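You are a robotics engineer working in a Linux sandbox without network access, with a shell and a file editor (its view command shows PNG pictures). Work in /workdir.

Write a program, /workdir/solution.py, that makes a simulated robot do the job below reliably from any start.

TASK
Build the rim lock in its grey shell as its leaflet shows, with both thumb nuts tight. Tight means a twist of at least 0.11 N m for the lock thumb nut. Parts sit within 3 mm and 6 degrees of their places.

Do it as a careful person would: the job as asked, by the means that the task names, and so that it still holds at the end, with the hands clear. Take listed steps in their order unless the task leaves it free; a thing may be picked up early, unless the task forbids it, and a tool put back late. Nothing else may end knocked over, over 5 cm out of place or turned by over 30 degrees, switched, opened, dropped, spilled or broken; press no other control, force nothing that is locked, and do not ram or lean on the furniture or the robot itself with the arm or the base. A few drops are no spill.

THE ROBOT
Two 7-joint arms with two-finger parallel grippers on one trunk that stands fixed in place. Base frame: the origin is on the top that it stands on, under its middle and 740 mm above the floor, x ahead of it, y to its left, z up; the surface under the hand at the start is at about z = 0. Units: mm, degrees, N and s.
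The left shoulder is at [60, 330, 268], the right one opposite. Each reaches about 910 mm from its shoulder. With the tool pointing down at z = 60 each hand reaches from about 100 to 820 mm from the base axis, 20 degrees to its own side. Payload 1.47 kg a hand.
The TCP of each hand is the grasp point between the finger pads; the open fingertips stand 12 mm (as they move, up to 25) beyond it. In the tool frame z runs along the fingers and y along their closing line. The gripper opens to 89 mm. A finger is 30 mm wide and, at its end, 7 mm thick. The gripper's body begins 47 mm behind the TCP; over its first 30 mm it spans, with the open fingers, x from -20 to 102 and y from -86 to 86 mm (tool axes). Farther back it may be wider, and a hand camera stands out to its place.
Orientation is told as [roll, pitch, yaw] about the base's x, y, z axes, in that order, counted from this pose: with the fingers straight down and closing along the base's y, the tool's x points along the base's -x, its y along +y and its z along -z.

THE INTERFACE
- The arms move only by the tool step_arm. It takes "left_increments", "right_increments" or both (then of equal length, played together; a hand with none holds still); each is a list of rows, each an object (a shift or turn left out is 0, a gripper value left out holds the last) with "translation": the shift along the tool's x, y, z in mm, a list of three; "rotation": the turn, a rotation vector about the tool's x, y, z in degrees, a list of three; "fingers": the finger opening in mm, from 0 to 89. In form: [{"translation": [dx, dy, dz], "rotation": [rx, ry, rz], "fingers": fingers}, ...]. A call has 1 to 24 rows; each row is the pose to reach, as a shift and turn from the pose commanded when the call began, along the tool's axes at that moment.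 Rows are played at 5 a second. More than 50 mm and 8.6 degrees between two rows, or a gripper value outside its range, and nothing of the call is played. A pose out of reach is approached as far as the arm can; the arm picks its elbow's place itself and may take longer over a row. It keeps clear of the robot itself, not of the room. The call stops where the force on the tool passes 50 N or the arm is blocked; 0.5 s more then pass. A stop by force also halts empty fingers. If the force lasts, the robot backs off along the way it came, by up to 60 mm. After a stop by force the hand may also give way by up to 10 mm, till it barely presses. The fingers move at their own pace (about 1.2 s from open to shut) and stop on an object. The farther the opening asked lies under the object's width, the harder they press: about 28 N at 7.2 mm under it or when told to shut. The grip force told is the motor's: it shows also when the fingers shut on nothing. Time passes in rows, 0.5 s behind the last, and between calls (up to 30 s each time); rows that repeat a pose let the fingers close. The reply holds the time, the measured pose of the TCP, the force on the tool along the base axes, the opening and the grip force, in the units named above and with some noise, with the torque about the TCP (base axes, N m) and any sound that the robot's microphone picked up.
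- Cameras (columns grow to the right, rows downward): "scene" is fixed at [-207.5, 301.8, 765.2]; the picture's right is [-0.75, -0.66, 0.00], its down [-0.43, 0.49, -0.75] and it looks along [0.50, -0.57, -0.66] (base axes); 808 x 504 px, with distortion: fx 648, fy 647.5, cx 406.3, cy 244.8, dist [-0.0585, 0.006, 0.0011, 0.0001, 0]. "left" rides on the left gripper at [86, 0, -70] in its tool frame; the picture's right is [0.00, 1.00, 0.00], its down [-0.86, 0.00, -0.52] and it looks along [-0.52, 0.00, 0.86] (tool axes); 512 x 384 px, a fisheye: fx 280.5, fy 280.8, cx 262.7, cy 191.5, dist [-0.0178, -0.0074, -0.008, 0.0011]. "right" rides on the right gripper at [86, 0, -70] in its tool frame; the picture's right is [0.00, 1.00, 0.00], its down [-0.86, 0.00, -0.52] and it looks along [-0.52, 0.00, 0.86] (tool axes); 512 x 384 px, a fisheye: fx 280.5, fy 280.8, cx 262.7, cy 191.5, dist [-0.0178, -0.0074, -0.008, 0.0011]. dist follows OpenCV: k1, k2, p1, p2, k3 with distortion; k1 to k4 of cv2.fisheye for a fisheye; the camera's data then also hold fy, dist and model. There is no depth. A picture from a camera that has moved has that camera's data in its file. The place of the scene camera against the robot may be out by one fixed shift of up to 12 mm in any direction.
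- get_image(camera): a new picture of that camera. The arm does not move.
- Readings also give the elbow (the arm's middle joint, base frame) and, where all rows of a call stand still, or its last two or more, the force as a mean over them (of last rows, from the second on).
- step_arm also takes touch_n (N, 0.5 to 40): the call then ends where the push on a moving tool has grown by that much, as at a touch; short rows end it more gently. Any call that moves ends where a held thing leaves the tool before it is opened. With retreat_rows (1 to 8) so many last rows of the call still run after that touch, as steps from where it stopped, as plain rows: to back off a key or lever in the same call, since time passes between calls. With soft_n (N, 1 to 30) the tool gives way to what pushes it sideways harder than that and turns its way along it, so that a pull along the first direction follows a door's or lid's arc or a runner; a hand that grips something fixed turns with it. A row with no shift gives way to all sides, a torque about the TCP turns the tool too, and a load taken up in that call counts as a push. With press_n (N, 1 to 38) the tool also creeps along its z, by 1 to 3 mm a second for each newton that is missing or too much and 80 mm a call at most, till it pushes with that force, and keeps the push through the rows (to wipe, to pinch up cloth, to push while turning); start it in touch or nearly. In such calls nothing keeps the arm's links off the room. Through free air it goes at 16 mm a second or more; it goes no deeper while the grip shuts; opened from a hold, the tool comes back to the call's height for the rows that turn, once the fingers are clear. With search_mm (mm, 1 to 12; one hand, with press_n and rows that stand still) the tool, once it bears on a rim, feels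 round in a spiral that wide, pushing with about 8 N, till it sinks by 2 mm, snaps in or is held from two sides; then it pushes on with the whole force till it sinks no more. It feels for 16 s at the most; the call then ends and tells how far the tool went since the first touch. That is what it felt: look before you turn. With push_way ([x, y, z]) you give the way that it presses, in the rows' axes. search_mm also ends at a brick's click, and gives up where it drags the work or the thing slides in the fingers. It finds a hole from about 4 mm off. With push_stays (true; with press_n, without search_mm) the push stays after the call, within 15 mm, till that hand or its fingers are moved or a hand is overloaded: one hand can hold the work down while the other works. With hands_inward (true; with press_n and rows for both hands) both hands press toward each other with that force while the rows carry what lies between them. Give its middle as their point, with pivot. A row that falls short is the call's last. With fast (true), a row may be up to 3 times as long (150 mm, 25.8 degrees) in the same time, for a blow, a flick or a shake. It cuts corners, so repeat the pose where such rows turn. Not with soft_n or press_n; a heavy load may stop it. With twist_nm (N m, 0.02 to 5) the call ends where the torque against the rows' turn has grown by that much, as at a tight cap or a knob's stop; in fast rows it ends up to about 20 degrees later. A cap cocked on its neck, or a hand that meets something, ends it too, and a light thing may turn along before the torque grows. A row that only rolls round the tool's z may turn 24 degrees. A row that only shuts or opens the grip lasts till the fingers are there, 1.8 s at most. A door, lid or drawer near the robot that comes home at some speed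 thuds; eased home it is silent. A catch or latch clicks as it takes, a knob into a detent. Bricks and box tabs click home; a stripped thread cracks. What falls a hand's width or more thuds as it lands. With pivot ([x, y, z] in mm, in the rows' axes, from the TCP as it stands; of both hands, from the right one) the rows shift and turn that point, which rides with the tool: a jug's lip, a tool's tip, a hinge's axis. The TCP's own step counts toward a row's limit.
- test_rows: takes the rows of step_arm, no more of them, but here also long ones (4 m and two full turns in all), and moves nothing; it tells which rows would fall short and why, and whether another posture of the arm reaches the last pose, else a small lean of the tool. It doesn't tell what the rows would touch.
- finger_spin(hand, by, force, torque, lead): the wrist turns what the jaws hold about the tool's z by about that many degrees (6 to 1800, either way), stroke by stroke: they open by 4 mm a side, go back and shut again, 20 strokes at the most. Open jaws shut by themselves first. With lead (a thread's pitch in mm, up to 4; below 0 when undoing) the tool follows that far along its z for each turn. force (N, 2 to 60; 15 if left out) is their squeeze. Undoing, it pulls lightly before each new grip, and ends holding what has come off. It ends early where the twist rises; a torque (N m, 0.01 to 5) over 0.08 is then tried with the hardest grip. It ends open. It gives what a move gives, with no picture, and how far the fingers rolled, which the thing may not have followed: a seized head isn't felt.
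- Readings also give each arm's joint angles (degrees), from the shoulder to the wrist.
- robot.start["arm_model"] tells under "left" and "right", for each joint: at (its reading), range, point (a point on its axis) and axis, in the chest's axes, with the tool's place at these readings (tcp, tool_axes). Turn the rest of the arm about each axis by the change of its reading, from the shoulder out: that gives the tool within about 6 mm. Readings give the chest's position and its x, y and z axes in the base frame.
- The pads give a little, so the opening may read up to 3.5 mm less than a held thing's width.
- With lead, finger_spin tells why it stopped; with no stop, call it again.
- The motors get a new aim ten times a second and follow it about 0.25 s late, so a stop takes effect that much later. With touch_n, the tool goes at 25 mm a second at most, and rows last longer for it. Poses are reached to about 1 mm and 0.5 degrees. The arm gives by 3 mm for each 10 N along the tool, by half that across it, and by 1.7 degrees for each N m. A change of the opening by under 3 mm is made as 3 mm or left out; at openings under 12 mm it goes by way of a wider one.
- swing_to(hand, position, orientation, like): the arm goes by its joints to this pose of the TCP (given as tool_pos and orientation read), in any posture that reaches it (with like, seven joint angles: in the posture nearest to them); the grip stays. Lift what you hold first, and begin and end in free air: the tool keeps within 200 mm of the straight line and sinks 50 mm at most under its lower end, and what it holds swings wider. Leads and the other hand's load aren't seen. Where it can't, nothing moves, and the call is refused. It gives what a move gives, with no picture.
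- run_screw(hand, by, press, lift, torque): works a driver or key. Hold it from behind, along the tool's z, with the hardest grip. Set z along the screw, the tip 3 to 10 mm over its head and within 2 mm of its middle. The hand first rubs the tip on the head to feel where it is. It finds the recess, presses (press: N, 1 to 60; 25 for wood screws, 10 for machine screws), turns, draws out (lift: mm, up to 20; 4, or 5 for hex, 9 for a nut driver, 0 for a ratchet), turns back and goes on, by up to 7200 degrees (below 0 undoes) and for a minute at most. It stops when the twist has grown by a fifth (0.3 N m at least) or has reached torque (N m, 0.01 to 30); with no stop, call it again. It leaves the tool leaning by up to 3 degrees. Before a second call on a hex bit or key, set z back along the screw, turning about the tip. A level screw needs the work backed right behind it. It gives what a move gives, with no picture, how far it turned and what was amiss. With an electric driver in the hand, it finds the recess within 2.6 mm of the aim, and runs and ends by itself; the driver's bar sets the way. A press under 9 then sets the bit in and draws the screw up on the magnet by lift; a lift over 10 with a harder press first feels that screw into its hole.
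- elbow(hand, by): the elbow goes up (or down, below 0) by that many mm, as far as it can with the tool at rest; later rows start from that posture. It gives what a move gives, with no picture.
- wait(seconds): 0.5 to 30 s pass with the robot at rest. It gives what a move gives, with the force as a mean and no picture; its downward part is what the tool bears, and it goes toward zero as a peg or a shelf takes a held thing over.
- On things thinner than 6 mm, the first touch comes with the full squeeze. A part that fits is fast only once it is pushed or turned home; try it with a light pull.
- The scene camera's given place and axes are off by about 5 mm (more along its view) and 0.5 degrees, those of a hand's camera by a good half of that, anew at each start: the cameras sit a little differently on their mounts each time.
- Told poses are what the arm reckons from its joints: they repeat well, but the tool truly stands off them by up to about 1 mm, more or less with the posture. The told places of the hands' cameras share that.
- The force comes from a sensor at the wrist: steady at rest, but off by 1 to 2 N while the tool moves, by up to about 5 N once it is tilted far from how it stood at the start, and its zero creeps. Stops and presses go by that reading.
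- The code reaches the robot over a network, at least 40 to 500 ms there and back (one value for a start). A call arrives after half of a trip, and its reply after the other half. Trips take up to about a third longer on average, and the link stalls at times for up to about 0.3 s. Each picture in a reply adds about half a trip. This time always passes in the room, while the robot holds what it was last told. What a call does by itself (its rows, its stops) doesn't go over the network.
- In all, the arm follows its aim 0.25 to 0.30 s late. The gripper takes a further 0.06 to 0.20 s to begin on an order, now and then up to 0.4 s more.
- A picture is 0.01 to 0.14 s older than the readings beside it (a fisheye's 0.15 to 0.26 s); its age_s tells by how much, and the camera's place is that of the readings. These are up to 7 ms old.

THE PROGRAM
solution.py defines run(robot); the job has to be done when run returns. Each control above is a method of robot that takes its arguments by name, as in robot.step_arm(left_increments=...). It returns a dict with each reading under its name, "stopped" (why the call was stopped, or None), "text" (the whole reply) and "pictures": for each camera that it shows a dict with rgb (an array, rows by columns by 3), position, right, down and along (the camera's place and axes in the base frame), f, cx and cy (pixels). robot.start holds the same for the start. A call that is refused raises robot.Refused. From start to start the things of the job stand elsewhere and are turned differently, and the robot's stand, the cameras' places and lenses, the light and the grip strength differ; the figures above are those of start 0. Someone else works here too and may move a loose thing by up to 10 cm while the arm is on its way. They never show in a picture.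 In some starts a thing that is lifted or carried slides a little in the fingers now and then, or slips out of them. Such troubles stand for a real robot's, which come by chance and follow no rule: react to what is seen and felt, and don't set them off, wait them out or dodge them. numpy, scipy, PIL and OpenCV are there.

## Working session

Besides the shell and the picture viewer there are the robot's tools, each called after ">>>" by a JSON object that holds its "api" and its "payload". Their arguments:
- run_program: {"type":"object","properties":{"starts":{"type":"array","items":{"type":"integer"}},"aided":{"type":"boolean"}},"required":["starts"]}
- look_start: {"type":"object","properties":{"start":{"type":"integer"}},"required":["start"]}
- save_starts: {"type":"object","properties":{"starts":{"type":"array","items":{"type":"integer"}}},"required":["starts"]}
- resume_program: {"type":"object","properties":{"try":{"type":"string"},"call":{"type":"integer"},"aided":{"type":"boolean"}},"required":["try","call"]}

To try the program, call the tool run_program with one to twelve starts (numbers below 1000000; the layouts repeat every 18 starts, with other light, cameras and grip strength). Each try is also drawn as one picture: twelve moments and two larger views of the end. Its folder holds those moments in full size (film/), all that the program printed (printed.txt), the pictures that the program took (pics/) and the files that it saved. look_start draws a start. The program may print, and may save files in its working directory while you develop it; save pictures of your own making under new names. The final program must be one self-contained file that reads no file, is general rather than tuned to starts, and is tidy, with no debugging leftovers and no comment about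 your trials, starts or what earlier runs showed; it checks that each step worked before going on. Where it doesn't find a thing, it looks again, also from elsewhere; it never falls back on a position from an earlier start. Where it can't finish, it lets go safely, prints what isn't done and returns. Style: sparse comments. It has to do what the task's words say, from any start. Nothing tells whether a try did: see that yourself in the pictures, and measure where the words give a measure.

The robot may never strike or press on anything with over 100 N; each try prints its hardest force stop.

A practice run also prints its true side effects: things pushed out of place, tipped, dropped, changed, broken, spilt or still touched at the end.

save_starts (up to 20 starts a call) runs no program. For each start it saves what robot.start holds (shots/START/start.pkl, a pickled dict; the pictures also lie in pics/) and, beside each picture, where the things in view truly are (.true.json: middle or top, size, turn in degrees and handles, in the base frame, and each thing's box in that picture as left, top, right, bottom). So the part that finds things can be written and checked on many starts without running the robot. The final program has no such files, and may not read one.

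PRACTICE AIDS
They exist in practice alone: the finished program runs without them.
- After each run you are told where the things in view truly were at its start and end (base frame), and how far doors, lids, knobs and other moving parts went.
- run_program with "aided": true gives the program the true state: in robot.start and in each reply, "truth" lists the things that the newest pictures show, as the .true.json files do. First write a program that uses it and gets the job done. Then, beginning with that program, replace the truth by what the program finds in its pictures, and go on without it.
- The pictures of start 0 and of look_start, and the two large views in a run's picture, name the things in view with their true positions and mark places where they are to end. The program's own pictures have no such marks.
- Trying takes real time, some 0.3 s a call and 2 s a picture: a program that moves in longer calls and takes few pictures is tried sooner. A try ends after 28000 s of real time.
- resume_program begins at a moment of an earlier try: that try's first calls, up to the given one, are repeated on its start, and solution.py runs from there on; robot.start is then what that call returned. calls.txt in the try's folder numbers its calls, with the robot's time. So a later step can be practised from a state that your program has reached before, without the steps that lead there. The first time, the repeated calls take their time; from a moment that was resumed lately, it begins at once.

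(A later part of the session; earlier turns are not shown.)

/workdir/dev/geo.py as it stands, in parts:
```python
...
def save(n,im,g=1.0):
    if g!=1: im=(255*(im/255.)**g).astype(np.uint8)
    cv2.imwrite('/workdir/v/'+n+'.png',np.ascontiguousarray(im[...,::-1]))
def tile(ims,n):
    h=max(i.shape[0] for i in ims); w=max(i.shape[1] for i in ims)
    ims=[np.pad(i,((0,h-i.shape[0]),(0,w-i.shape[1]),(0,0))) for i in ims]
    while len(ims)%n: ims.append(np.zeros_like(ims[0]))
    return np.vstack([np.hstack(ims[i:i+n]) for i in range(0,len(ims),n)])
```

View /workdir/v/a.png

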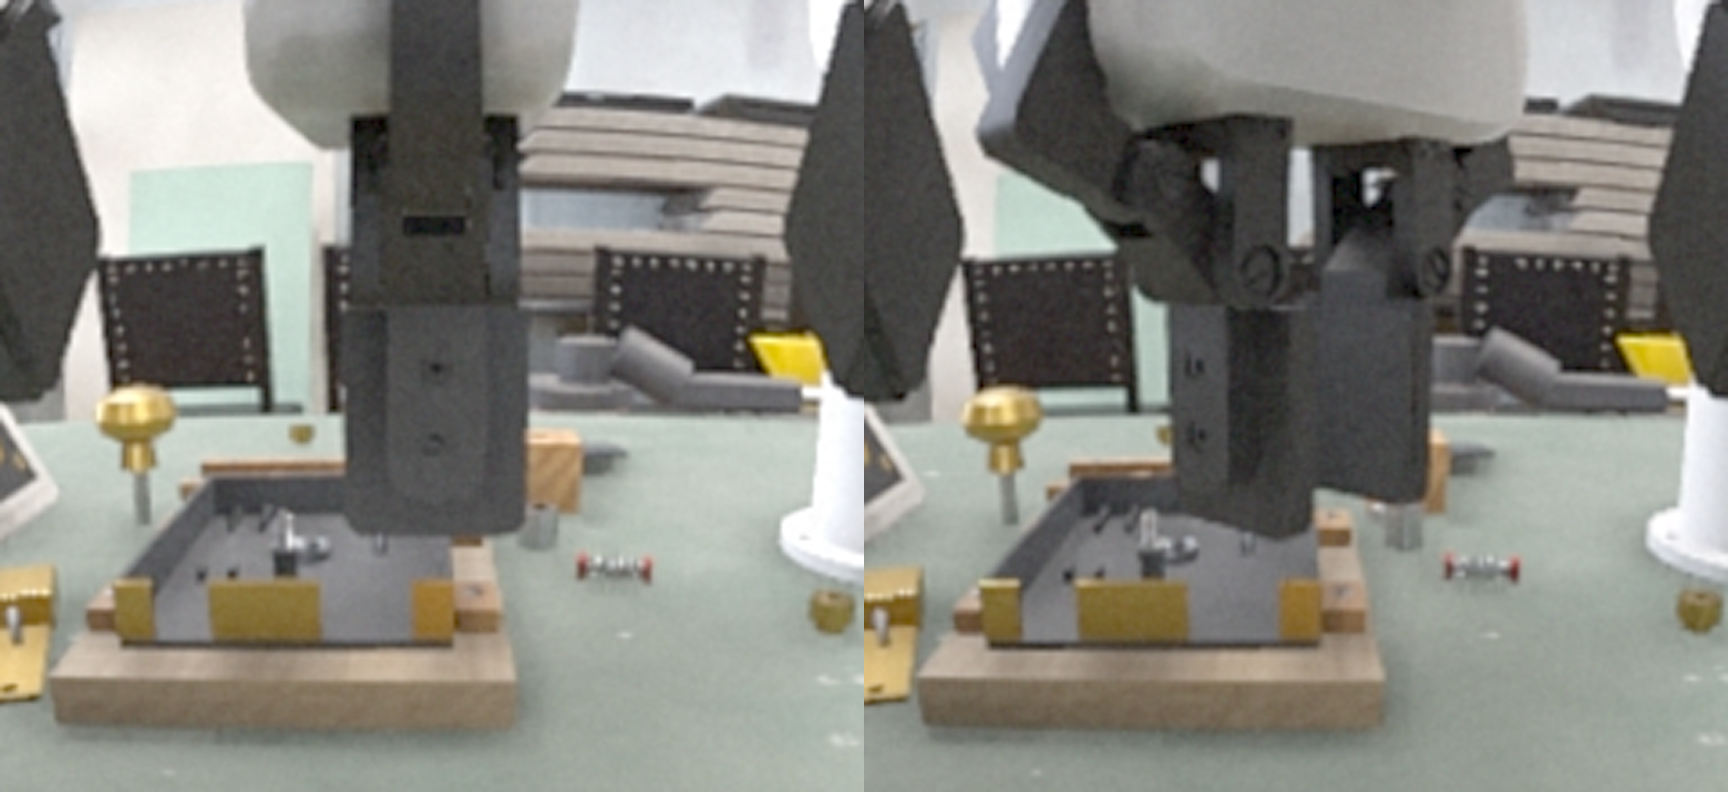

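```bash
cd /workdir && ls && wc -l src/* dev/*.py && cat src/a_geom.py src/b_shape.py
```

```text
dev
pics
runs
shots
solution.py
src
start0
v
   95 src/a_geom.py
  104 src/b_shape.py
  207 src/c_view.py
  132 src/e_arm.py
   50 dev/base0.py
   35 dev/f1.py
   11 dev/f2.py
   16 dev/f3.py
   11 dev/f4.py
   35 dev/geo.py
   12 dev/hooks.py
   53 dev/lib.py
   76 dev/m1.py
   10 dev/o1.py
   16 dev/o2.py
   15 dev/o3.py
   14 dev/o4.py
   29 dev/tri.py
   34 dev/x1.py
  955 total
"""Builds the rim lock: finds each part with the hand cameras, fits a shape to it and sets it in by sight and touch."""
import itertools

import cv2
import numpy as np
from scipy import ndimage
from scipy.spatial.transform import Rotation

UP = np.array([0.0, 0.0, 1.0])
DOWN = np.diag([-1.0, 1.0, -1.0])


class Trouble(Exception):
    """A step did not work."""


# ---------------------------------------------------------------- poses

def turn(vector):
    return Rotation.from_rotvec(vector, degrees=True).as_matrix()


def turn_vector(R):
    return Rotation.from_matrix(R[:3, :3]).as_rotvec(degrees=True)


def frame(p=(0, 0, 0), R=None):
    T = np.eye(4)
    T[:3, 3] = p
    if R is not None:
        T[:3, :3] = R
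    return T


def flat(x, y, z=0.0, yaw=0.0):
    return frame((x, y, z), turn([0, 0, yaw]))


def twist(v):
    return frame(v[:3], turn(v[3:]))


def untwist(T):
    return np.r_[T[:3, 3], turn_vector(T)]


def inv(T):
    return frame(-T[:3, :3].T @ T[:3, 3], T[:3, :3].T)


def apply(T, P):
    return np.asarray(P, float) @ T[:3, :3].T + T[:3, 3]


def moved(T, shift):
    return frame(T[:3, 3] + shift, T[:3, :3])


def raised(T, dz):
    return moved(T, UP * dz)


def wrap(a):
    return (a + 180) % 360 - 180


def bearing(v):
    return np.degrees(np.arctan2(v[1], v[0]))


def heading(a):
    return np.array([np.cos(np.radians(a)), np.sin(np.radians(a)), 0.0])


def yaw_of(T):
    return bearing(T[:3, 0])


def tilt_of(T):
    return np.degrees(np.arccos(np.clip(T[2, 2], -1, 1)))


def tool(yaw, pitch=0.0, roll=0.0):
    return Rotation.from_euler("xyz", [roll, pitch, yaw], degrees=True).as_matrix() @ DOWN


def gap(A, B):
    """Distance and angle between two poses."""
    return np.linalg.norm(A[:3, 3] - B[:3, 3]), np.linalg.norm(turn_vector(inv(A) @ B))


def unit(v):
    return v / np.maximum(np.linalg.norm(v, axis=-1, keepdims=True), 1e-9)


# ---------------------------------------------------------------- shapes

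def rect(x0, x1, y0, y1):
    return [(x0, y0), (x1, y0), (x1, y1), (x0, y1)]


def circle(x, y, r, n=24):
    return [(x + r * np.cos(a), y + r * np.sin(a)) for a in np.arange(n) * 2 * np.pi / n]


def rounded(x0, x1, y0, y1, r):
    corners = [(x0 + r, y0 + r), (x1 - r, y0 + r), (x1 - r, y1 - r), (x0 + r, y1 - r)]
    return [(x + r * np.cos(a), y + r * np.sin(a)) for k, (x, y) in enumerate(corners)
            for a in np.radians(180 + 90 * k + np.linspace(0, 90, 5))]


class Shape:
    """A rigid thing made of convex solids, with sample points along the edges that a camera can see."""

    def __init__(self, step=2.0):
        self.step = step
        self.solids, self.corners, self.tubes = [], [], []
        self.points, self.tangents = np.zeros((0, 3)), np.zeros((0, 3))

    def count(self, length):
        return max(1, int(round(length / self.step)))

    def line(self, a, b):
        a, b = np.array(a, float), np.array(b, float)
        n = self.count(np.linalg.norm(b - a))
        self.points = np.vstack([self.points, a + np.outer((np.arange(n) + 0.5) / n, b - a)])
        self.tangents = np.vstack([self.tangents, np.tile(unit(b - a), (n, 1))])
        return self

    def outline(self, poly, z):
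        for a, b in zip(poly, poly[1:] + poly[:1]):
            self.line((*a, z), (*b, z))
        return self

    def ring(self, x, y, r, z):
        n = max(12, self.count(2 * np.pi * r))
        return self.outline(circle(x, y, r / np.cos(np.pi / n), n), z)

    def solid(self, poly, z0, z1):
        p = np.array(poly, float)
        side = unit(np.roll(p, -1, 0) - p)
        normals = np.vstack([np.c_[side[:, 1], -side[:, 0], np.zeros(len(p))], UP, -UP])
        self.solids.append((normals, np.r_[np.sum(normals[:-2, :2] * p, 1), z1, -z0]))
        self.corners.append(np.vstack([np.c_[p, np.full(len(p), z)] for z in (z0, z1)]))
        return self

    def prism(self, poly, z0, z1, foot=True):
        self.solid(poly, z0, z1).outline(poly, z1)
        if foot:
            self.outline(poly, z0)
        if len(poly) < 7 and z1 - z0 > 5:
            for p in poly:
                self.line((*p, z0), (*p, z1))
        return self

    def box(self, x0, x1, y0, y1, z0, z1, foot=True):
        return self.prism(rect(x0, x1, y0, y1), z0, z1, foot)

    def tube(self, x, y, r, z0, z1, r1=None, ends=(True, True)):
        r1 = r if r1 is None else r1
        self.tubes.append((x, y, r, z0, r1, z1, self.count(z1 - z0)))
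        for k in range(1 if r1 == r else 3):
            a, b = (0, 1) if r1 == r else (k / 3, (k + 1) / 3)
            self.solid(circle(x, y, min(r + (r1 - r) * a, r + (r1 - r) * b), 12), z0 + (z1 - z0) * a, z0 + (z1 - z0) * b)
        for show, radius, z in zip(ends, (r, r1), (z0, z1)):
            if show:
                self.ring(x, y, radius, z)
        return self

    def edges(self, eye):
        """Edge points and their tangents, with the outlines of round pieces as seen from eye."""
        points, tangents = [self.points], [self.tangents]
        for x, y, r0, z0, r1, z1, n in self.tubes:
            d = np.hypot(eye[0] - x, eye[1] - y)
            c = (r0 + (r1 - r0) * (eye[2] - z0) / (z1 - z0)) / max(d, 1e-6)
            if abs(c) < 0.97:
                for side in (1, -1):
                    u = heading(bearing(eye - (x, y, 0)) + side * np.degrees(np.arccos(c)))
                    a, b = (x, y, z0) + u * r0, (x, y, z1) + u * r1
                    points.append(a + np.outer((np.arange(n) + 0.5) / n, b - a))
                    tangents.append(np.tile(unit(b - a), (n, 1)))
        return np.vstack(points), np.vstack(tangents)

    def hides(self, P, eye, margin=-0.12):
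        """Which of the points P are behind or inside this shape, seen from eye (all in its own frame)."""
        hidden = np.zeros(len(P), bool)
        for normals, offsets in self.solids:
            room = offsets + margin - P @ normals.T
            rate = (eye - P) @ normals.T
            rate[np.abs(rate) < 1e-9] = 1e-9
            t = room / rate
            hidden |= np.where(rate < 0, t, 0).max(1).clip(0) < np.where(rate > 0, t, 1).min(1).clip(None, 1)
        return hidden

    def depth(self, P):
        """Roughly the distance of the points from the shape; below 0 inside."""
        return np.min([(P @ normals.T - offsets).max(1) for normals, offsets in self.solids], 0)
```

```bash
cd /workdir && cat src/c_view.py src/e_arm.py dev/hooks.py dev/lib.py dev/geo.py dev/f1.py
```

```text
# ---------------------------------------------------------------- pictures

def reach_of_tips(width):
    """How far the fingertips stand beyond the TCP at this opening."""
    return np.sqrt(55.0 ** 2 - (width / 2 - 9.0) ** 2) - 30.0


def fingers_shape(width):
    tip, shape = reach_of_tips(width), Shape()
    for side in (1, -1):
        for inner, outer, x, z0, z1 in ((0, 7, 15, tip - 42, tip), (3, 22, 16, tip - 75, tip - 34)):
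            y0, y1 = sorted((side * (width / 2 + inner), side * (width / 2 + outer)))
            shape.solid(rect(-x, x, y0, y1), z0, z1)
    return shape


class View:
    """A picture with its camera. mount is the camera's error on its bracket, shared by all its pictures."""

    def __init__(self, picture, mount, hand=None, width=None):
        self.rgb = picture["rgb"]
        self.image = cv2.GaussianBlur(self.rgb.astype(np.float32), (0, 0), 0.6)
        axes = np.stack([picture["right"], picture["down"], picture["along"]], 1)
        self.told = frame(picture["position"], Rotation.from_matrix(axes).as_matrix())
        self.focal = np.array([picture["f"], picture.get("fy", picture["f"])])
        self.centre = np.array([picture["cx"], picture["cy"]])
        self.dist = np.array(picture.get("dist", np.zeros(5)), float)
        self.fisheye = picture.get("model") == "fisheye"
        self.mount, self.hand, self.width = mount, hand, width
        self.slack = np.zeros(6)
        self.clear = self.clear_pixels()

    @property
    def pose(self):
        return self.told @ twist(self.mount + self.slack)

    @property
    def eye(self):
        return self.pose[:3, 3]

    def pixels(self, P, pose=None):
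        q = apply(inv(self.pose if pose is None else pose), P)
        k, r = self.dist, np.maximum(np.hypot(q[..., 0], q[..., 1]), 1e-9)
        if self.fisheye:
            a = np.minimum(np.arctan2(r, q[..., 2]), 1.3)
            a2 = a * a
            scale = a * (1 + a2 * (k[0] + a2 * (k[1] + a2 * (k[2] + a2 * k[3])))) / r
        else:
            a = np.minimum(r / np.maximum(q[..., 2], 1e-3), 1.5)
            scale = a * (1 + a * a * (k[0] + a * a * k[1])) / r
        return self.centre + self.focal * q[..., :2] * scale[..., None]

    def clear_pixels(self):
        """The pixels that show neither the lens's rim nor the hand itself."""
        h, w = self.rgb.shape[:2]
        clear = np.zeros((h, w), np.uint8)
        clear[3:-3, 3:-3] = 1
        if self.hand is not None:
            v, u = np.mgrid[:h, :w]
            clear[np.hypot(u - self.centre[0], v - self.centre[1]) > self.focal[0] * 0.94] = 0
            tip, half = reach_of_tips(self.width), self.width / 2
            blocks = fingers_shape(self.width).corners + [np.array(
                [(x, y, z) for x in (-20, 38) for y in (-60, 60) for z in (-52, -62)])]
            blocks += [np.array([(x, s * y, z) for x in (-18, 18) for y, z in
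                                 ((half + 4, tip - 42), (half + 28, tip - 46), (half + 45, tip - 66), (60, -75), (10, -60))])
                       for s in (1, -1)]
            own = np.zeros((h, w), np.uint8)
            for block in blocks:
                cv2.fillConvexPoly(own, cv2.convexHull(self.pixels(apply(self.hand, block)).round().astype(np.int32)), 1)
            clear[cv2.dilate(own, np.ones((7, 7), np.uint8)) > 0] = 0
        return clear

    def shows(self, uv):
        h, w = self.clear.shape
        return self.clear[uv[..., 1].round().astype(int).clip(0, h - 1), uv[..., 0].round().astype(int).clip(0, w - 1)] > 0

    def sample(self, uv, image=None):
        grid = uv.reshape(len(uv), -1, 2).astype(np.float32)
        image = self.image if image is None else image
        out = cv2.remap(image, grid[..., 0], grid[..., 1], cv2.INTER_LINEAR, borderMode=cv2.BORDER_REPLICATE)
        return out.reshape(uv.shape[:-1] + image.shape[2:])

    def visible(self, P, things):
        """Which world points are in the picture and behind none of the things, given as (shape, pose)."""
        seen = self.shows(self.pixels(P))
        for shape, T in things:
            back = inv(T)
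            seen[seen] = ~shape.hides(apply(back, P[seen]), apply(back, self.eye))
        return seen

    def edges(self, shape, T, others=()):
        """The shape's visible edge points: their indices, world places, pixels and normals in the picture."""
        P, tangents = shape.edges(apply(inv(T), self.eye))
        P, tangents = apply(T, P), tangents @ T[:3, :3].T
        index = np.flatnonzero(self.visible(P, [(shape, T), *others]))
        P = P[index]
        uv = self.pixels(P)
        along = self.pixels(P + tangents[index] * 0.2) - uv
        return index, P, uv, unit(along) @ np.array([[0.0, 1.0], [-1.0, 0.0]])

    def slopes(self, uv, normals, reach):
        """The strength of the picture's edges across the given normals, in half-pixel steps out to reach."""
        steps = np.arange(-reach - 1, reach + 1.01, 0.5)
        side = normals[:, ::-1] * (1, -1)
        grid = uv[:, None, None] + normals[:, None, None] * steps[:, None, None] + side[:, None, None] * np.array([[-1.3], [0], [1.3]])
        profile = self.sample(grid).mean(2)
        step = np.linalg.norm(profile[:, 2:] - profile[:, :-2], axis=2)
        return steps[1:-1], step / np.sqrt(profile[:, 1:-1].mean(2) / 100 + 0.15)

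    def nearest_edges(self, uv, normals, reach):
        """Offset (pixels) and strength of the likeliest edge near each point."""
        steps, s = self.slopes(uv, normals, reach)
        a, b, c = s[:, :-2], s[:, 1:-1], s[:, 2:]
        merit = np.where((b >= a) & (b >= c), np.sqrt(b), 0) * np.exp(-0.5 * (steps[1:-1] / (0.7 * reach)) ** 2)
        rows, k = np.arange(len(uv)), merit.argmax(1)
        a, b, c = a[rows, k], b[rows, k], c[rows, k]
        offset = steps[1:-1][k] + 0.25 * ((a - c) / np.minimum(a - 2 * b + c, -1e-6)).clip(-1, 1)
        return offset, np.where(merit[rows, k] > 0, b, 0)

    def pull(self, P, uv, normals):
        """How each point's pixel moves along its normal as the point moves in the world."""
        return np.stack([np.sum((self.pixels(P + 0.1 * e) - uv) * normals, 1) / 0.1 for e in np.eye(3)], 1)


# ---------------------------------------------------------------- fitting shapes to pictures

EDGE = 9.0


def motion_rows(P, pull, T):
    """Pixel motion for a small shift (mm) and turn (degrees) about the frame T, in its axes."""
    return np.hstack([pull @ T[:3, :3], np.radians(np.cross(P - T[:3, 3], pull) @ T[:3, :3])])


def robust_step(J, offsets, weights, state, sigma, scale):
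    """The step that best explains the offsets, where state + step is held towards 0 with spread sigma."""
    free = sigma > 0
    J, step = J[:, free], np.zeros(len(sigma))
    for k in range(6):
        r = offsets - J @ step[free]
        w = weights / (1 + (r / (scale * (2 if k < 2 else 1))) ** 2) ** 2
        H = (J.T * w) @ J + np.diag(sigma[free] ** -2.0)
        step[free] = np.linalg.solve(H, (J.T * w) @ offsets - state[free] * sigma[free] ** -2.0)
    return step


def edge_weight(strength):
    return strength ** 4 / (strength ** 4 + EDGE ** 4)


def fit(shape, T, views, sigma, others=(), reaches=(5, 3, 2, 1.5, 1.5), prior=None):
    """Moves the shape from T till its edges lie on those in the views. sigma: its freedom about prior, in its own axes."""
    sigma, prior = np.array(sigma, float), T if prior is None else prior
    for reach in reaches:
        rows, offsets, weights = [], [], []
        for view in views:
            _, P, uv, normals = view.edges(shape, T, others)
            if len(P):
                offset, strength = view.nearest_edges(uv, normals, reach)
                rows.append(motion_rows(P, view.pull(P, uv, normals), T))
                offsets.append(offset)
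                weights.append(edge_weight(strength))
        if not rows:
            break
        T = T @ twist(robust_step(np.vstack(rows), np.concatenate(offsets), np.concatenate(weights),
                                  untwist(inv(prior) @ T), sigma, reach / 2))
    return T


def agreement(shape, T, views, others=()):
    """The share of the shape's visible edges that the pictures bear out, and how many edge points that rests on."""
    marks = [np.zeros(0)]
    for view in views:
        _, P, uv, normals = view.edges(shape, T, others)
        if len(P):
            offset, strength = view.nearest_edges(uv, normals, 2)
            marks.append(edge_weight(strength) * np.exp(-0.5 * (offset / 0.8) ** 2))
    marks = np.concatenate(marks)
    return marks.sum() / (len(marks) + 5), len(marks)


def calibrate(shape, T, views, others=(), reaches=(8, 6, 4, 3, 2, 1.5, 1.5)):
    """Fits a level shape and the camera's mount together, from views of one camera."""
    mount, n = views[0].mount, len(views)
    sigma = np.r_[30, 30, 3, 0, 0, 10, [4] * 3, [0.5] * 3, ([0.25] * 3 + [0.04] * 3) * n]
    for reach in reaches:
        rows, offsets, weights = [], [], []
        for i, view in enumerate(views):
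            _, P, uv, normals = view.edges(shape, T, others)
            if not len(P):
                continue
            offset, strength = view.nearest_edges(uv, normals, reach)
            pull, J = view.pull(P, uv, normals), np.zeros((len(P), len(sigma)))
            J[:, :6] = motion_rows(P, pull, T)
            J[:, 6:12] = J[:, 12 + 6 * i:18 + 6 * i] = -motion_rows(P, pull, view.pose)
            rows.append(J)
            offsets.append(offset)
            weights.append(edge_weight(strength))
        state = np.r_[np.zeros(6), mount, np.concatenate([view.slack for view in views])]
        step = robust_step(np.vstack(rows), np.concatenate(offsets), np.concatenate(weights), state, sigma, reach / 2)
        T = T @ twist(step[:6])
        mount += step[6:12]
        for i, view in enumerate(views):
            view.slack += step[12 + 6 * i:18 + 6 * i]
    return T


# ---------------------------------------------------------------- the arms

def wrist_turn(base, T):
    """The tool's turn away from the wrist's middle, at which the camera is on the side away from the shoulder."""
    axis = np.cross(UP, -T[:3, 2])
    upright = turn(-unit(axis) * np.degrees(np.arccos(np.clip(-T[2, 2], -1, 1)))) @ T[:3, :3]
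    return wrap(bearing(upright[:, 0]) - bearing(T[:3, 3] - 150 * T[:3, 2] - base))


class Link:
    """The connection to the robot, with its newest readings."""

    def __init__(self, robot):
        self.robot, self.readings = robot, robot.start

    def call(self, name, **arguments):
        self.readings = getattr(self.robot, name)(**arguments)
        return self.readings


class Arm:
    """One arm: its kinematics, its moves and its camera. aim is the pose last commanded."""

    def __init__(self, link, name):
        self.link, self.name = link, name
        start = link.robot.start
        model, chest = start["arm_model"][name], frame(start["chest position"], np.array(start["chest axes"]).T)
        self.zero, self.limits = np.array(model["at"]), np.array(model["range"])
        self.pivots, self.axes = apply(chest, model["point"]), unit(np.array(model["axis"]) @ chest[:3, :3].T)
        self.home = chest @ frame(model["tcp"], Rotation.from_matrix(np.array(model["tool_axes"]).T).as_matrix())
        self.base = self.pivots[0] * (1, 1, 0)
        self.sense = np.sign(self.axes[0, 2])
        self.mount = np.zeros(6)
        self.aim = self.pose

    def read(self, key):
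        return self.link.readings[f"{self.name}_{key}"]

    @property
    def pose(self):
        roll, pitch, yaw = self.read("orientation")
        return frame(self.read("tool_pos"), tool(yaw, pitch, roll))

    @property
    def width(self):
        return self.read("gripper_width")

    @property
    def joints(self):
        return np.array(self.read("joint angles"))

    @property
    def force(self):
        return np.array(self.link.readings.get(f"{self.name}_mean force", self.read("ft_force")))

    def forward(self, q):
        """The tool's pose at these joint angles, with the joints' places and axes."""
        T, pivots, axes = np.eye(4), [], []
        for R, pivot, axis in zip(turn(self.axes * (q - self.zero)[:, None]), self.pivots, self.axes):
            pivots.append(apply(T, pivot))
            axes.append(T[:3, :3] @ axis)
            T = T @ frame(pivot - R @ pivot, R)
        return T @ self.home, np.array(pivots), np.array(axes)

    def posture(self, T):
        """Joint angles for this pose with the elbow up and every joint off its end, or None."""
        azimuth = bearing(T[:3, 3] - 150 * T[:3, 2] - self.base)
        q = np.array([azimuth * self.sense, 0, 0, 125, 0, 55, -wrist_turn(self.base, T) * self.sense])
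        free = [0, 1, 3, 4, 5, 6]
        for _ in range(40):
            at, pivots, axes = self.forward(q)
            error = np.r_[T[:3, 3] - at[:3, 3], 4 * turn_vector(T[:3, :3] @ at[:3, :3].T)]
            if np.abs(error).max() < 0.2:
                low, high = (self.limits + [[10, -10], [8, -8], [0, 0], [42, -2.5], [95, -95], [108, -20], [22, -22]]).T
                return q if np.all((low < q) & (q < high)) else None
            J = np.vstack([np.radians(np.cross(axes, at[:3, 3] - pivots)).T, 4 * axes.T])[:, free]
            step = np.linalg.solve(J.T @ J + 0.02 * np.eye(6), J.T @ error)
            q[free] += step * min(1, 25 / np.abs(step).max())
        return None

    def rows(self, poses, fingers=None):
        rows = []
        for T in poses:
            step = untwist(inv(self.aim) @ T)
            rows.append({"translation": step[:3].tolist(), "rotation": step[3:].tolist()})
            if fingers is not None:
                rows[-1]["fingers"] = float(np.clip(fingers, 0, 89))
        return rows

    def play(self, poses, fingers=None, **options):
        """Moves through the poses. Returns why it was stopped, if it was."""
        for k in range(0, len(poses), 24):
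            part = poses[k:k + 24]
            reply = self.link.call("step_arm", **{f"{self.name}_increments": self.rows(part, fingers)}, **options)
            distance, angle = gap(self.pose, part[-1])
            if reply["stopped"] or distance > 12 or angle > 3 or "press_n" in options:
                self.aim = self.pose
                return reply["stopped"] or ("fell short" if "press_n" not in options else None)
            self.aim = part[-1]
        return None

    def path(self, T, step):
        shift, spin = T[:3, 3] - self.aim[:3, 3], turn_vector(inv(self.aim) @ T)
        n = int(np.ceil(max(np.linalg.norm(shift) / step, np.linalg.norm(spin) / 7, 1e-3)))
        return [frame(self.aim[:3, 3] + shift * k / n, self.aim[:3, :3] @ turn(spin * k / n)) for k in range(1, n + 1)]

    def line(self, T, fingers=None, step=25, rest=1, **options):
        return self.play(self.path(T, step) + [T] * rest, fingers, **options)

    def grip(self, width, rows=2):
        self.play([self.aim] * rows, width)

    def swing(self, T, q):
        angles = Rotation.from_matrix(T[:3, :3] @ DOWN).as_euler("xyz", degrees=True)
        reply = self.link.call("swing_to", hand=self.name, position=T[:3, 3].tolist(), orientation=angles.tolist(), like=q.tolist())
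        self.aim = self.pose if reply["stopped"] or gap(self.pose, T)[0] > 4 else T
        return reply["stopped"]

    def look(self):
        picture = self.link.robot.get_image(camera=self.name)["pictures"][self.name]
        return View(picture, self.mount, self.pose, self.width)


CAMERA = np.array([86.0, 0.0, -70.0])


def viewing(point, R, distance, slant=31.0):
    """The tool pose, turned as R, whose camera has the point at this distance, slant degrees off the tool's z."""
    ray = np.array([-np.sin(np.radians(slant)), 0, np.cos(np.radians(slant))])
    return frame(point - R @ (CAMERA + ray * distance), R)


import pickle, time
LOG=[]; TAG=['']
np.set_printoptions(precision=2,suppress=True,linewidth=160)
_look=Arm.look
def _logged(self,tag=None):
    r=self.link.robot.get_image(camera=self.name); pic=r['pictures'][self.name]; T=self.pose
    LOG.append(dict(tag=tag or TAG[0],hand=self.name,pic=pic,p=T[:3,3],R=T[:3,:3],w=self.width,q=self.joints,truth=r.get('truth'),mount=self.mount.copy()))
    return View(pic,self.mount,T,self.width)
Arm.look=_logged
def dump(): pickle.dump(LOG,open('log.pkl','wb'))
def err(a): return untwist(inv(a.aim)@a.pose)
def extra(r): return {k:v for k,v in r.items() if k not in ('text','truth','pictures','chest position','chest axes') and not k.startswith(('left_','right_'))}
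import glob,pickle,json,sys,time
for _f in sorted(glob.glob('/workdir/src/*.py')): exec(compile(open(_f).read(),_f,'exec'))
from geo import save,tile,grid
np.set_printoptions(precision=2,suppress=True,linewidth=160)
def load(run,mounts=None):
    L=pickle.load(open(glob.glob(f'/workdir/runs/{run}*/log.pkl')[0],'rb'))
    mounts=mounts or {'left':np.zeros(6),'right':np.zeros(6)}
    for l in L: l['view']=View(l['pic'],mounts[l['hand']],frame(l['p'],l['R']),l['w'])
    return L,mounts
def draw(view,things,z=3,crop=True,g=0.7,size=None,others=()):
    pts=[]
    for i,(s,T) in enumerate(things):
        _,P,uv,n=view.edges(s,T,[t for j,t in enumerate(things) if j!=i]+list(others)); pts.append(uv)
    allp=np.vstack(pts); h,w=view.rgb.shape[:2]
    x0,y0,x1,y1=0,0,w,h
    if crop and len(allp):
        x0,y0=np.maximum(allp.min(0)-12,0).astype(int); x1,y1=np.minimum(allp.max(0)+12,(w,h)).astype(int)
    if size: z=size/max(x1-x0,y1-y0)
    im=cv2.resize((255*(view.rgb[y0:y1,x0:x1]/255.)**g).astype(np.uint8),None,fx=z,fy=z,interpolation=cv2.INTER_CUBIC)
    cols=[(255,0,255),(0,255,255),(255,0,0),(0,255,0),(0,0,255),(255,255,0)]
    for i,uv in enumerate(pts):
        for u,v in (uv-(x0,y0)+0.5)*z-0.5: cv2.circle(im,(int(round(u)),int(round(v))),1,cols[i%6],-1)
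    return im
def fitdims(make,prm,free,sets,reaches=(4,3,2,2,1.5,1.5),psig=(5,5,0.0,0,0,5)):
    """sets: list of [T, views]; per-view slack is free"""
    prm=dict(prm); counts=[]; orig=Shape.count
    def rec(self,l): counts.append(orig(self,l)); return counts[-1]
    Shape.count=rec; make(**prm)
    def build(p):
        it=iter(counts); Shape.count=lambda self,l: next(it); s=make(**p); return s
    views=[v for _,vs in sets for v in vs]; nf=len(free); p0=dict(prm)
    sigma=np.r_[[3.]*nf,list(psig)*len(sets),([0.25]*3+[0.04]*3)*len(views)]
    for reach in reaches:
        s=build(prm); ds=[build({**prm,k:prm[k]+0.01}) for k in free]; rows=[];offs=[];ws=[]; i=0
        for j,(T,vs) in enumerate(sets):
            for v in vs:
                idx,P,uv,n=v.edges(s,T)
                if len(P):
                    off,st=v.nearest_edges(uv,n,reach); pull=v.pull(P,uv,n); J=np.zeros((len(P),len(sigma))); eye=apply(inv(T),v.eye)
                    for k,d in enumerate(ds):
                        e=d.edges(eye)[0]
                        if len(e)==len(s.edges(eye)[0]): J[:,k]=np.sum((apply(T,e[idx])-P)/0.01*pull,1)
                    J[:,nf+6*j:nf+6*j+6]=motion_rows(P,pull,T); o=nf+6*len(sets)+6*i; J[:,o:o+6]=-motion_rows(P,pull,v.pose)
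                    rows.append(J);offs.append(off);ws.append(edge_weight(st))
                i+=1
        state=np.r_[[prm[k]-p0[k] for k in free],np.zeros(6*len(sets)),np.concatenate([v.slack for v in views])]
        st=robust_step(np.vstack(rows),np.concatenate(offs),np.concatenate(ws),state,sigma,reach/2)
        for k,key in enumerate(free): prm[key]+=st[k]
        for j in range(len(sets)): sets[j][0]=sets[j][0]@twist(st[nf+6*j:nf+6*j+6])
        for i,v in enumerate(views): o=nf+6*len(sets)+6*i; v.slack+=st[o:o+6]
    Shape.count=orig
    print({k:round(float(prm[k]),2) for k in free})
    return prm
import numpy as np, cv2, pickle
from scipy.spatial.transform import Rotation as Rot
def camR(pic): return np.stack([pic['right'],pic['down'],pic['along']],1)
def project(pic,P,dc=None):
    R=camR(pic); t=np.array(pic['position'],float)
    if dc is not None:
        t=t+R@dc[:3]; R=R@Rot.from_rotvec(dc[3:6]).as_matrix()
    q=(P-t)@R
    r=np.hypot(q[...,0],q[...,1]); th=np.arctan2(r,q[...,2]); k=pic['dist']; t2=th*th
    td=th*(1+t2*(k[0]+t2*(k[1]+t2*(k[2]+t2*k[3]))))
    s=td/np.maximum(r,1e-9)
    return np.stack([pic['cx']+pic['f']*s*q[...,0],pic['cy']+pic['fy']*s*q[...,1]],-1)
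def ortho(pic,c,yaw,z,hw,hh,res=0.2,dc=None):
    u=np.arange(-hw,hw,res)+res/2; v=-(np.arange(-hh,hh,res)+res/2)
    U,V=np.meshgrid(u,v); a=np.radians(yaw)
    P=np.stack([c[0]+U*np.cos(a)-V*np.sin(a),c[1]+U*np.sin(a)+V*np.cos(a),np.full_like(U,z)],-1)
    uv=project(pic,P,dc).astype(np.float32)
    return cv2.remap(pic['rgb'],uv[...,0],uv[...,1],cv2.INTER_CUBIC)
def grid(im,hw,hh,res,step=10):
    im=im.copy()
    for x in range(-int(hw//step)*step,int(hw)+1,step):
        X=int((x+hw)/res); cv2.line(im,(X,0),(X,8),(255,255,0),1); cv2.putText(im,str(x),(X-8,20),0,0.35,(255,255,0),1)
        for y in range(-int(hh//step)*step,int(hh)+1,step):
            Y=int((hh-y)/res); cv2.circle(im,(X,Y),1,(0,255,255),-1)
    for y in range(-int(hh//step)*step,int(hh)+1,step):
        Y=int((hh-y)/res); cv2.putText(im,str(y),(2,Y+4),0,0.35,(255,255,0),1)
    return im
def save(n,im,g=1.0):
    if g!=1: im=(255*(im/255.)**g).astype(np.uint8)
    cv2.imwrite('/workdir/v/'+n+'.png',np.ascontiguousarray(im[...,::-1]))
def tile(ims,n):
    h=max(i.shape[0] for i in ims); w=max(i.shape[1] for i in ims)
    ims=[np.pad(i,((0,h-i.shape[0]),(0,w-i.shape[1]),(0,0))) for i in ims]
    while len(ims)%n: ims.append(np.zeros_like(ims[0]))
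    return np.vstack([np.hstack(ims[i:i+n]) for i in range(0,len(ims),n)])
from lib import *
def shell(xf=-80,xi=-77.5,xb=77.5,w=56,t=2.5,h=22,fl=-3,rx=11,ry=4,ro=13,ri=10.2,rh=6,px=15,py=-28,pr=2.5,ph=20,s1x=-41,s1y=3,s2x=57,s2y=-28,sr=4,sh=22,tr=3,th=32,a=-43,b=-13,c=24,d=44,bx0=-100,bx1=100,by0=-75,by1=75,bz=-3,g0=-24,g1=-14,gy=34,gw=5.3,gt=2.4,gh=6,c0=45,cw=6.3):
    s=Shape(3)
    s.solid(rect(xf,xb,-w,w),bz,0)
    for y0,y1 in ((-w,-w+t),(w-t,w)):
        s.solid(rect(xi,xb,y0,y1),bz,h)
    s.solid(rect(xb-t,xb,-w,w),bz,h)
    for k in (0,t):
        s.line((xi,-w+k,h),(xb-k,-w+k,h)).line((xb-k,-w+k,h),(xb-k,w-k,h)).line((xi,w-k,h),(xb-k,w-k,h))
    s.line((xb,-w,bz),(xb,w,bz)).line((xf,-w,bz),(xf,w,bz))
    for y in (-w,w): s.line((xb,y,bz),(xb,y,h)).line((-28,y,bz),(28,y,bz))
    for y0,y1 in ((-w,a),(b,c),(d,w)): s.box(xf,xi,y0,y1,0,h,False)
    s.ring(rx,ry,ro,rh).ring(rx,ry,ri,rh)
    s.tube(px,py,pr,0,ph,ends=(False,True))
    for x,y in ((s1x,s1y),(s2x,s2y)): s.tube(x,y,sr,0,sh,ends=(True,False)).tube(x,y,tr,sh,th,ends=(False,False))
    s.prism(rect(bx0,bx1,by0,by1),-19,bz)
    for k in (1,-1):
        s.box(g0,g1,*sorted((gy+k*gw,gy+k*(gw+gt))),0,gh,False)
        s.box(c0,xb-t,*sorted((gy+k*cw,gy+k*(cw+gt))),0,gh,False)
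    return s
if __name__=='__main__':
    import inspect
    prm={k:v.default for k,v in inspect.signature(shell).parameters.items()}
    sets=[]; M={}
    for run in ('004','007'):
        L,m=load(run); V=[l['view'] for l in L if l['tag']=='shell']; M[run]=m
        t=time.time(); T=calibrate(shell(),flat(350,-250,19,-90),V); print(time.time()-t,T[:3,3],yaw_of(T),m['right'],agreement(shell(),T,V))
        sets.append([T,V])
    for it in range(3):
        prm=fitdims(shell,prm,[k for k in prm if k not in('fl','sh','th','xb','bz')],sets,psig=(5,5,3,0,0,5))
        for s in sets:
            s[0]=calibrate(shell(**prm),s[0],s[1],reaches=(2,1.5,1.5)); print(s[0][:3,3],yaw_of(s[0]),s[1][0].mount,agreement(shell(**prm),*s))
    print(np.array([v.slack for v in sets[0][1]]))
    pickle.dump(M,open('mounts.pkl','wb'))
    save('a',tile([draw(v,[(shell(**prm),T)],size=950) for v,T in ((sets[0][1][3],sets[0][0]),(sets[0][1][9],sets[0][0]))],2))
```

```bash
cd /workdir && ls runs runs/003_start0/pics | head -80; cat shots/0/pics/000_scene.true.json 2>/dev/null | head -c 3000; ls shots/0 shots/0/pics
```

```text
runs:
002_start1
003_start0
004_start0
005_start0
007_start2
008_start2

runs/003_start0/pics:
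000_left.json
000_left.png
000_right.json
000_right.png
000_scene.json
000_scene.png
005_right.json
005_right.png
007_right.json
007_right.png
009_right.json
009_right.png
011_right.json
011_right.png
014_right.json
014_right.png
016_right.json
016_right.png
018_right.json
018_right.png
020_right.json
020_right.png
023_right.json
023_right.png
025_right.json
025_right.png
027_right.json
027_right.png
029_right.json
029_right.png
033_right.json
033_right.png
035_right.json
035_right.png
037_right.json
037_right.png
040_right.json
040_right.png
042_right.json
042_right.png
044_right.json
044_right.png
046_right.json
046_right.png
{"time_s": 0.0, "things": [{"name": "dead bolt", "centre": [433.0, -25.0, 9.0], "size": [107.0, 28.0, 17.0], "yaw": 108.0, "tilt": 0, "foot_top_z": [0.0, 17.0], "box": [213, 297, 267, 356]}, {"name": "brass lock lever", "centre": [311.0, -31.0, 18.0], "size": [66.0, 24.0, 3.0], "yaw": -94.0, "tilt": 0, "foot_top_z": [16.0, 19.0], "box": [271, 344, 315, 378]}, {"name": "black lock lever", "centre": [267.0, -28.0, 18.0], "size": [66.0, 24.0, 3.0], "yaw": -93.0, "tilt": 0, "foot_top_z": [16.0, 19.0], "box": [290, 361, 334, 397]}, {"name": "copper lock lever", "centre": [215.0, -30.0, 18.0], "size": [66.0, 24.0, 3.0], "yaw": -90.0, "tilt": 0, "foot_top_z": [16.0, 19.0], "box": [317, 379, 360, 417]}, {"name": "latch bolt", "centre": [383.0, 102.0, 9.0], "size": [124.0, 26.0, 17.0], "yaw": -177.0, "tilt": 0, "foot_top_z": [0.0, 17.0], "box": [159, 367, 223, 427]}, {"name": "lock follower", "centre": [146.0, -34.0, 10.0], "size": [18.0, 31.0, 20.0], "yaw": 1.0, "tilt": 0, "foot_top_z": [0.0, 20.0], "box": [368, 415, 389, 437]}, {"name": "latch spring", "centre": [240.0, -199.0, 5.0], "size": [34.0, 10.0, 10.0], "yaw": -176.0, "tilt": 0, "foot_top_z": [0.0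, 10.0], "box": [397, 317, 417, 334]}, {"name": "lock cover", "centre": [264.0, -562.0, 15.0], "size": [156.0, 112.0, 16.0], "yaw": 2.0, "tilt": 7, "foot_top_z": [0.0, 30.0], "box": [474, 195, 545, 235]}, {"name": "door knob", "centre": [178.0, -286.0, 38.0], "size": [47.0, 47.0, 75.0], "yaw": -8.0, "tilt": 0, "foot_top_z": [0.0, 75.0], "box": [459, 275, 490, 318]}, {"name": "lock thumb nut", "centre": [235.0, -358.0, 7.0], "size": [19.0, 19.0, 14.0], "yaw": -152.0, "tilt": 0, "foot_top_z": [0.0, 14.0], "box": [466, 266, 478, 276]}, {"name": "lock thumb nut", "centre": [242.0, -303.0, 7.0], "size": [19.0, 19.0, 14.0], "yaw": -34.0, "tilt": 0, "foot_top_z": [0.0, 14.0], "box": [442, 281, 454, 294]}, {"name": "rim lock leaflet", "centre": [616.0, -192.0, 133.0], "size": [420.0, 193.0, 265.0], "yaw": -90.0, "tilt": 0, "foot_top_z": [0.0, 265.0], "box": [98, 48, 369, 317]}, {"name": "brass cover plate", "centre": [390.0, 315.0, 20.0], "size": [150.0, 150.0, 16.0], "yaw": -90.0, "tilt": 0, "foot_top_z": [12.0, 28.0]}]}shots/0:
pics
start.pkl

shots/0/pics:
000_left.json
000_left.png
000_left.true.json
000_right.json
000_right.png
000_right.true.json
000_scene.json
000_scene.png
000_scene.true.json
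```

View /workdir/start0/pics/000_scene.png

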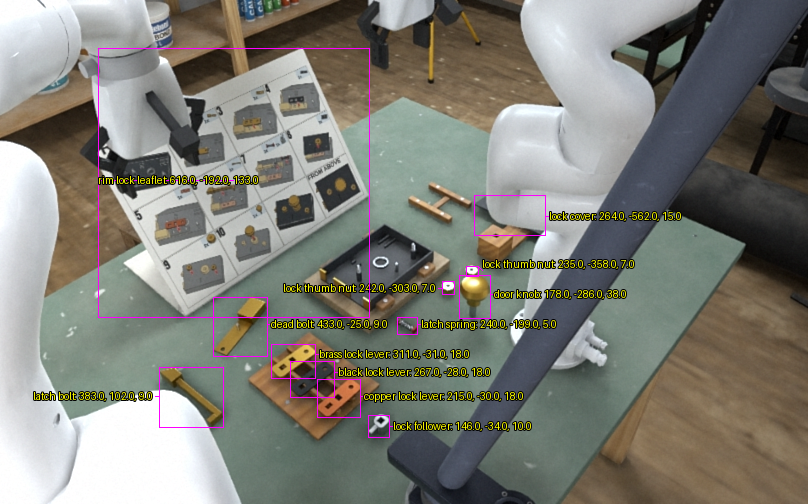

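```bash
cd /workdir/dev && cat > t1.py <<'E'
from geo import *
ims=[]
for n in (5,7,9,11,14,16,18,20,23,25,27,29):
    im=cv2.imread(f'/workdir/runs/003_start0/pics/{n:03d}_right.png')[::-1,::-1,::-1]
    ims.append(np.ascontiguousarray(im))
save('a',tile(ims,4),0.8)
E
python t1.py
```

```text
(no output)
```

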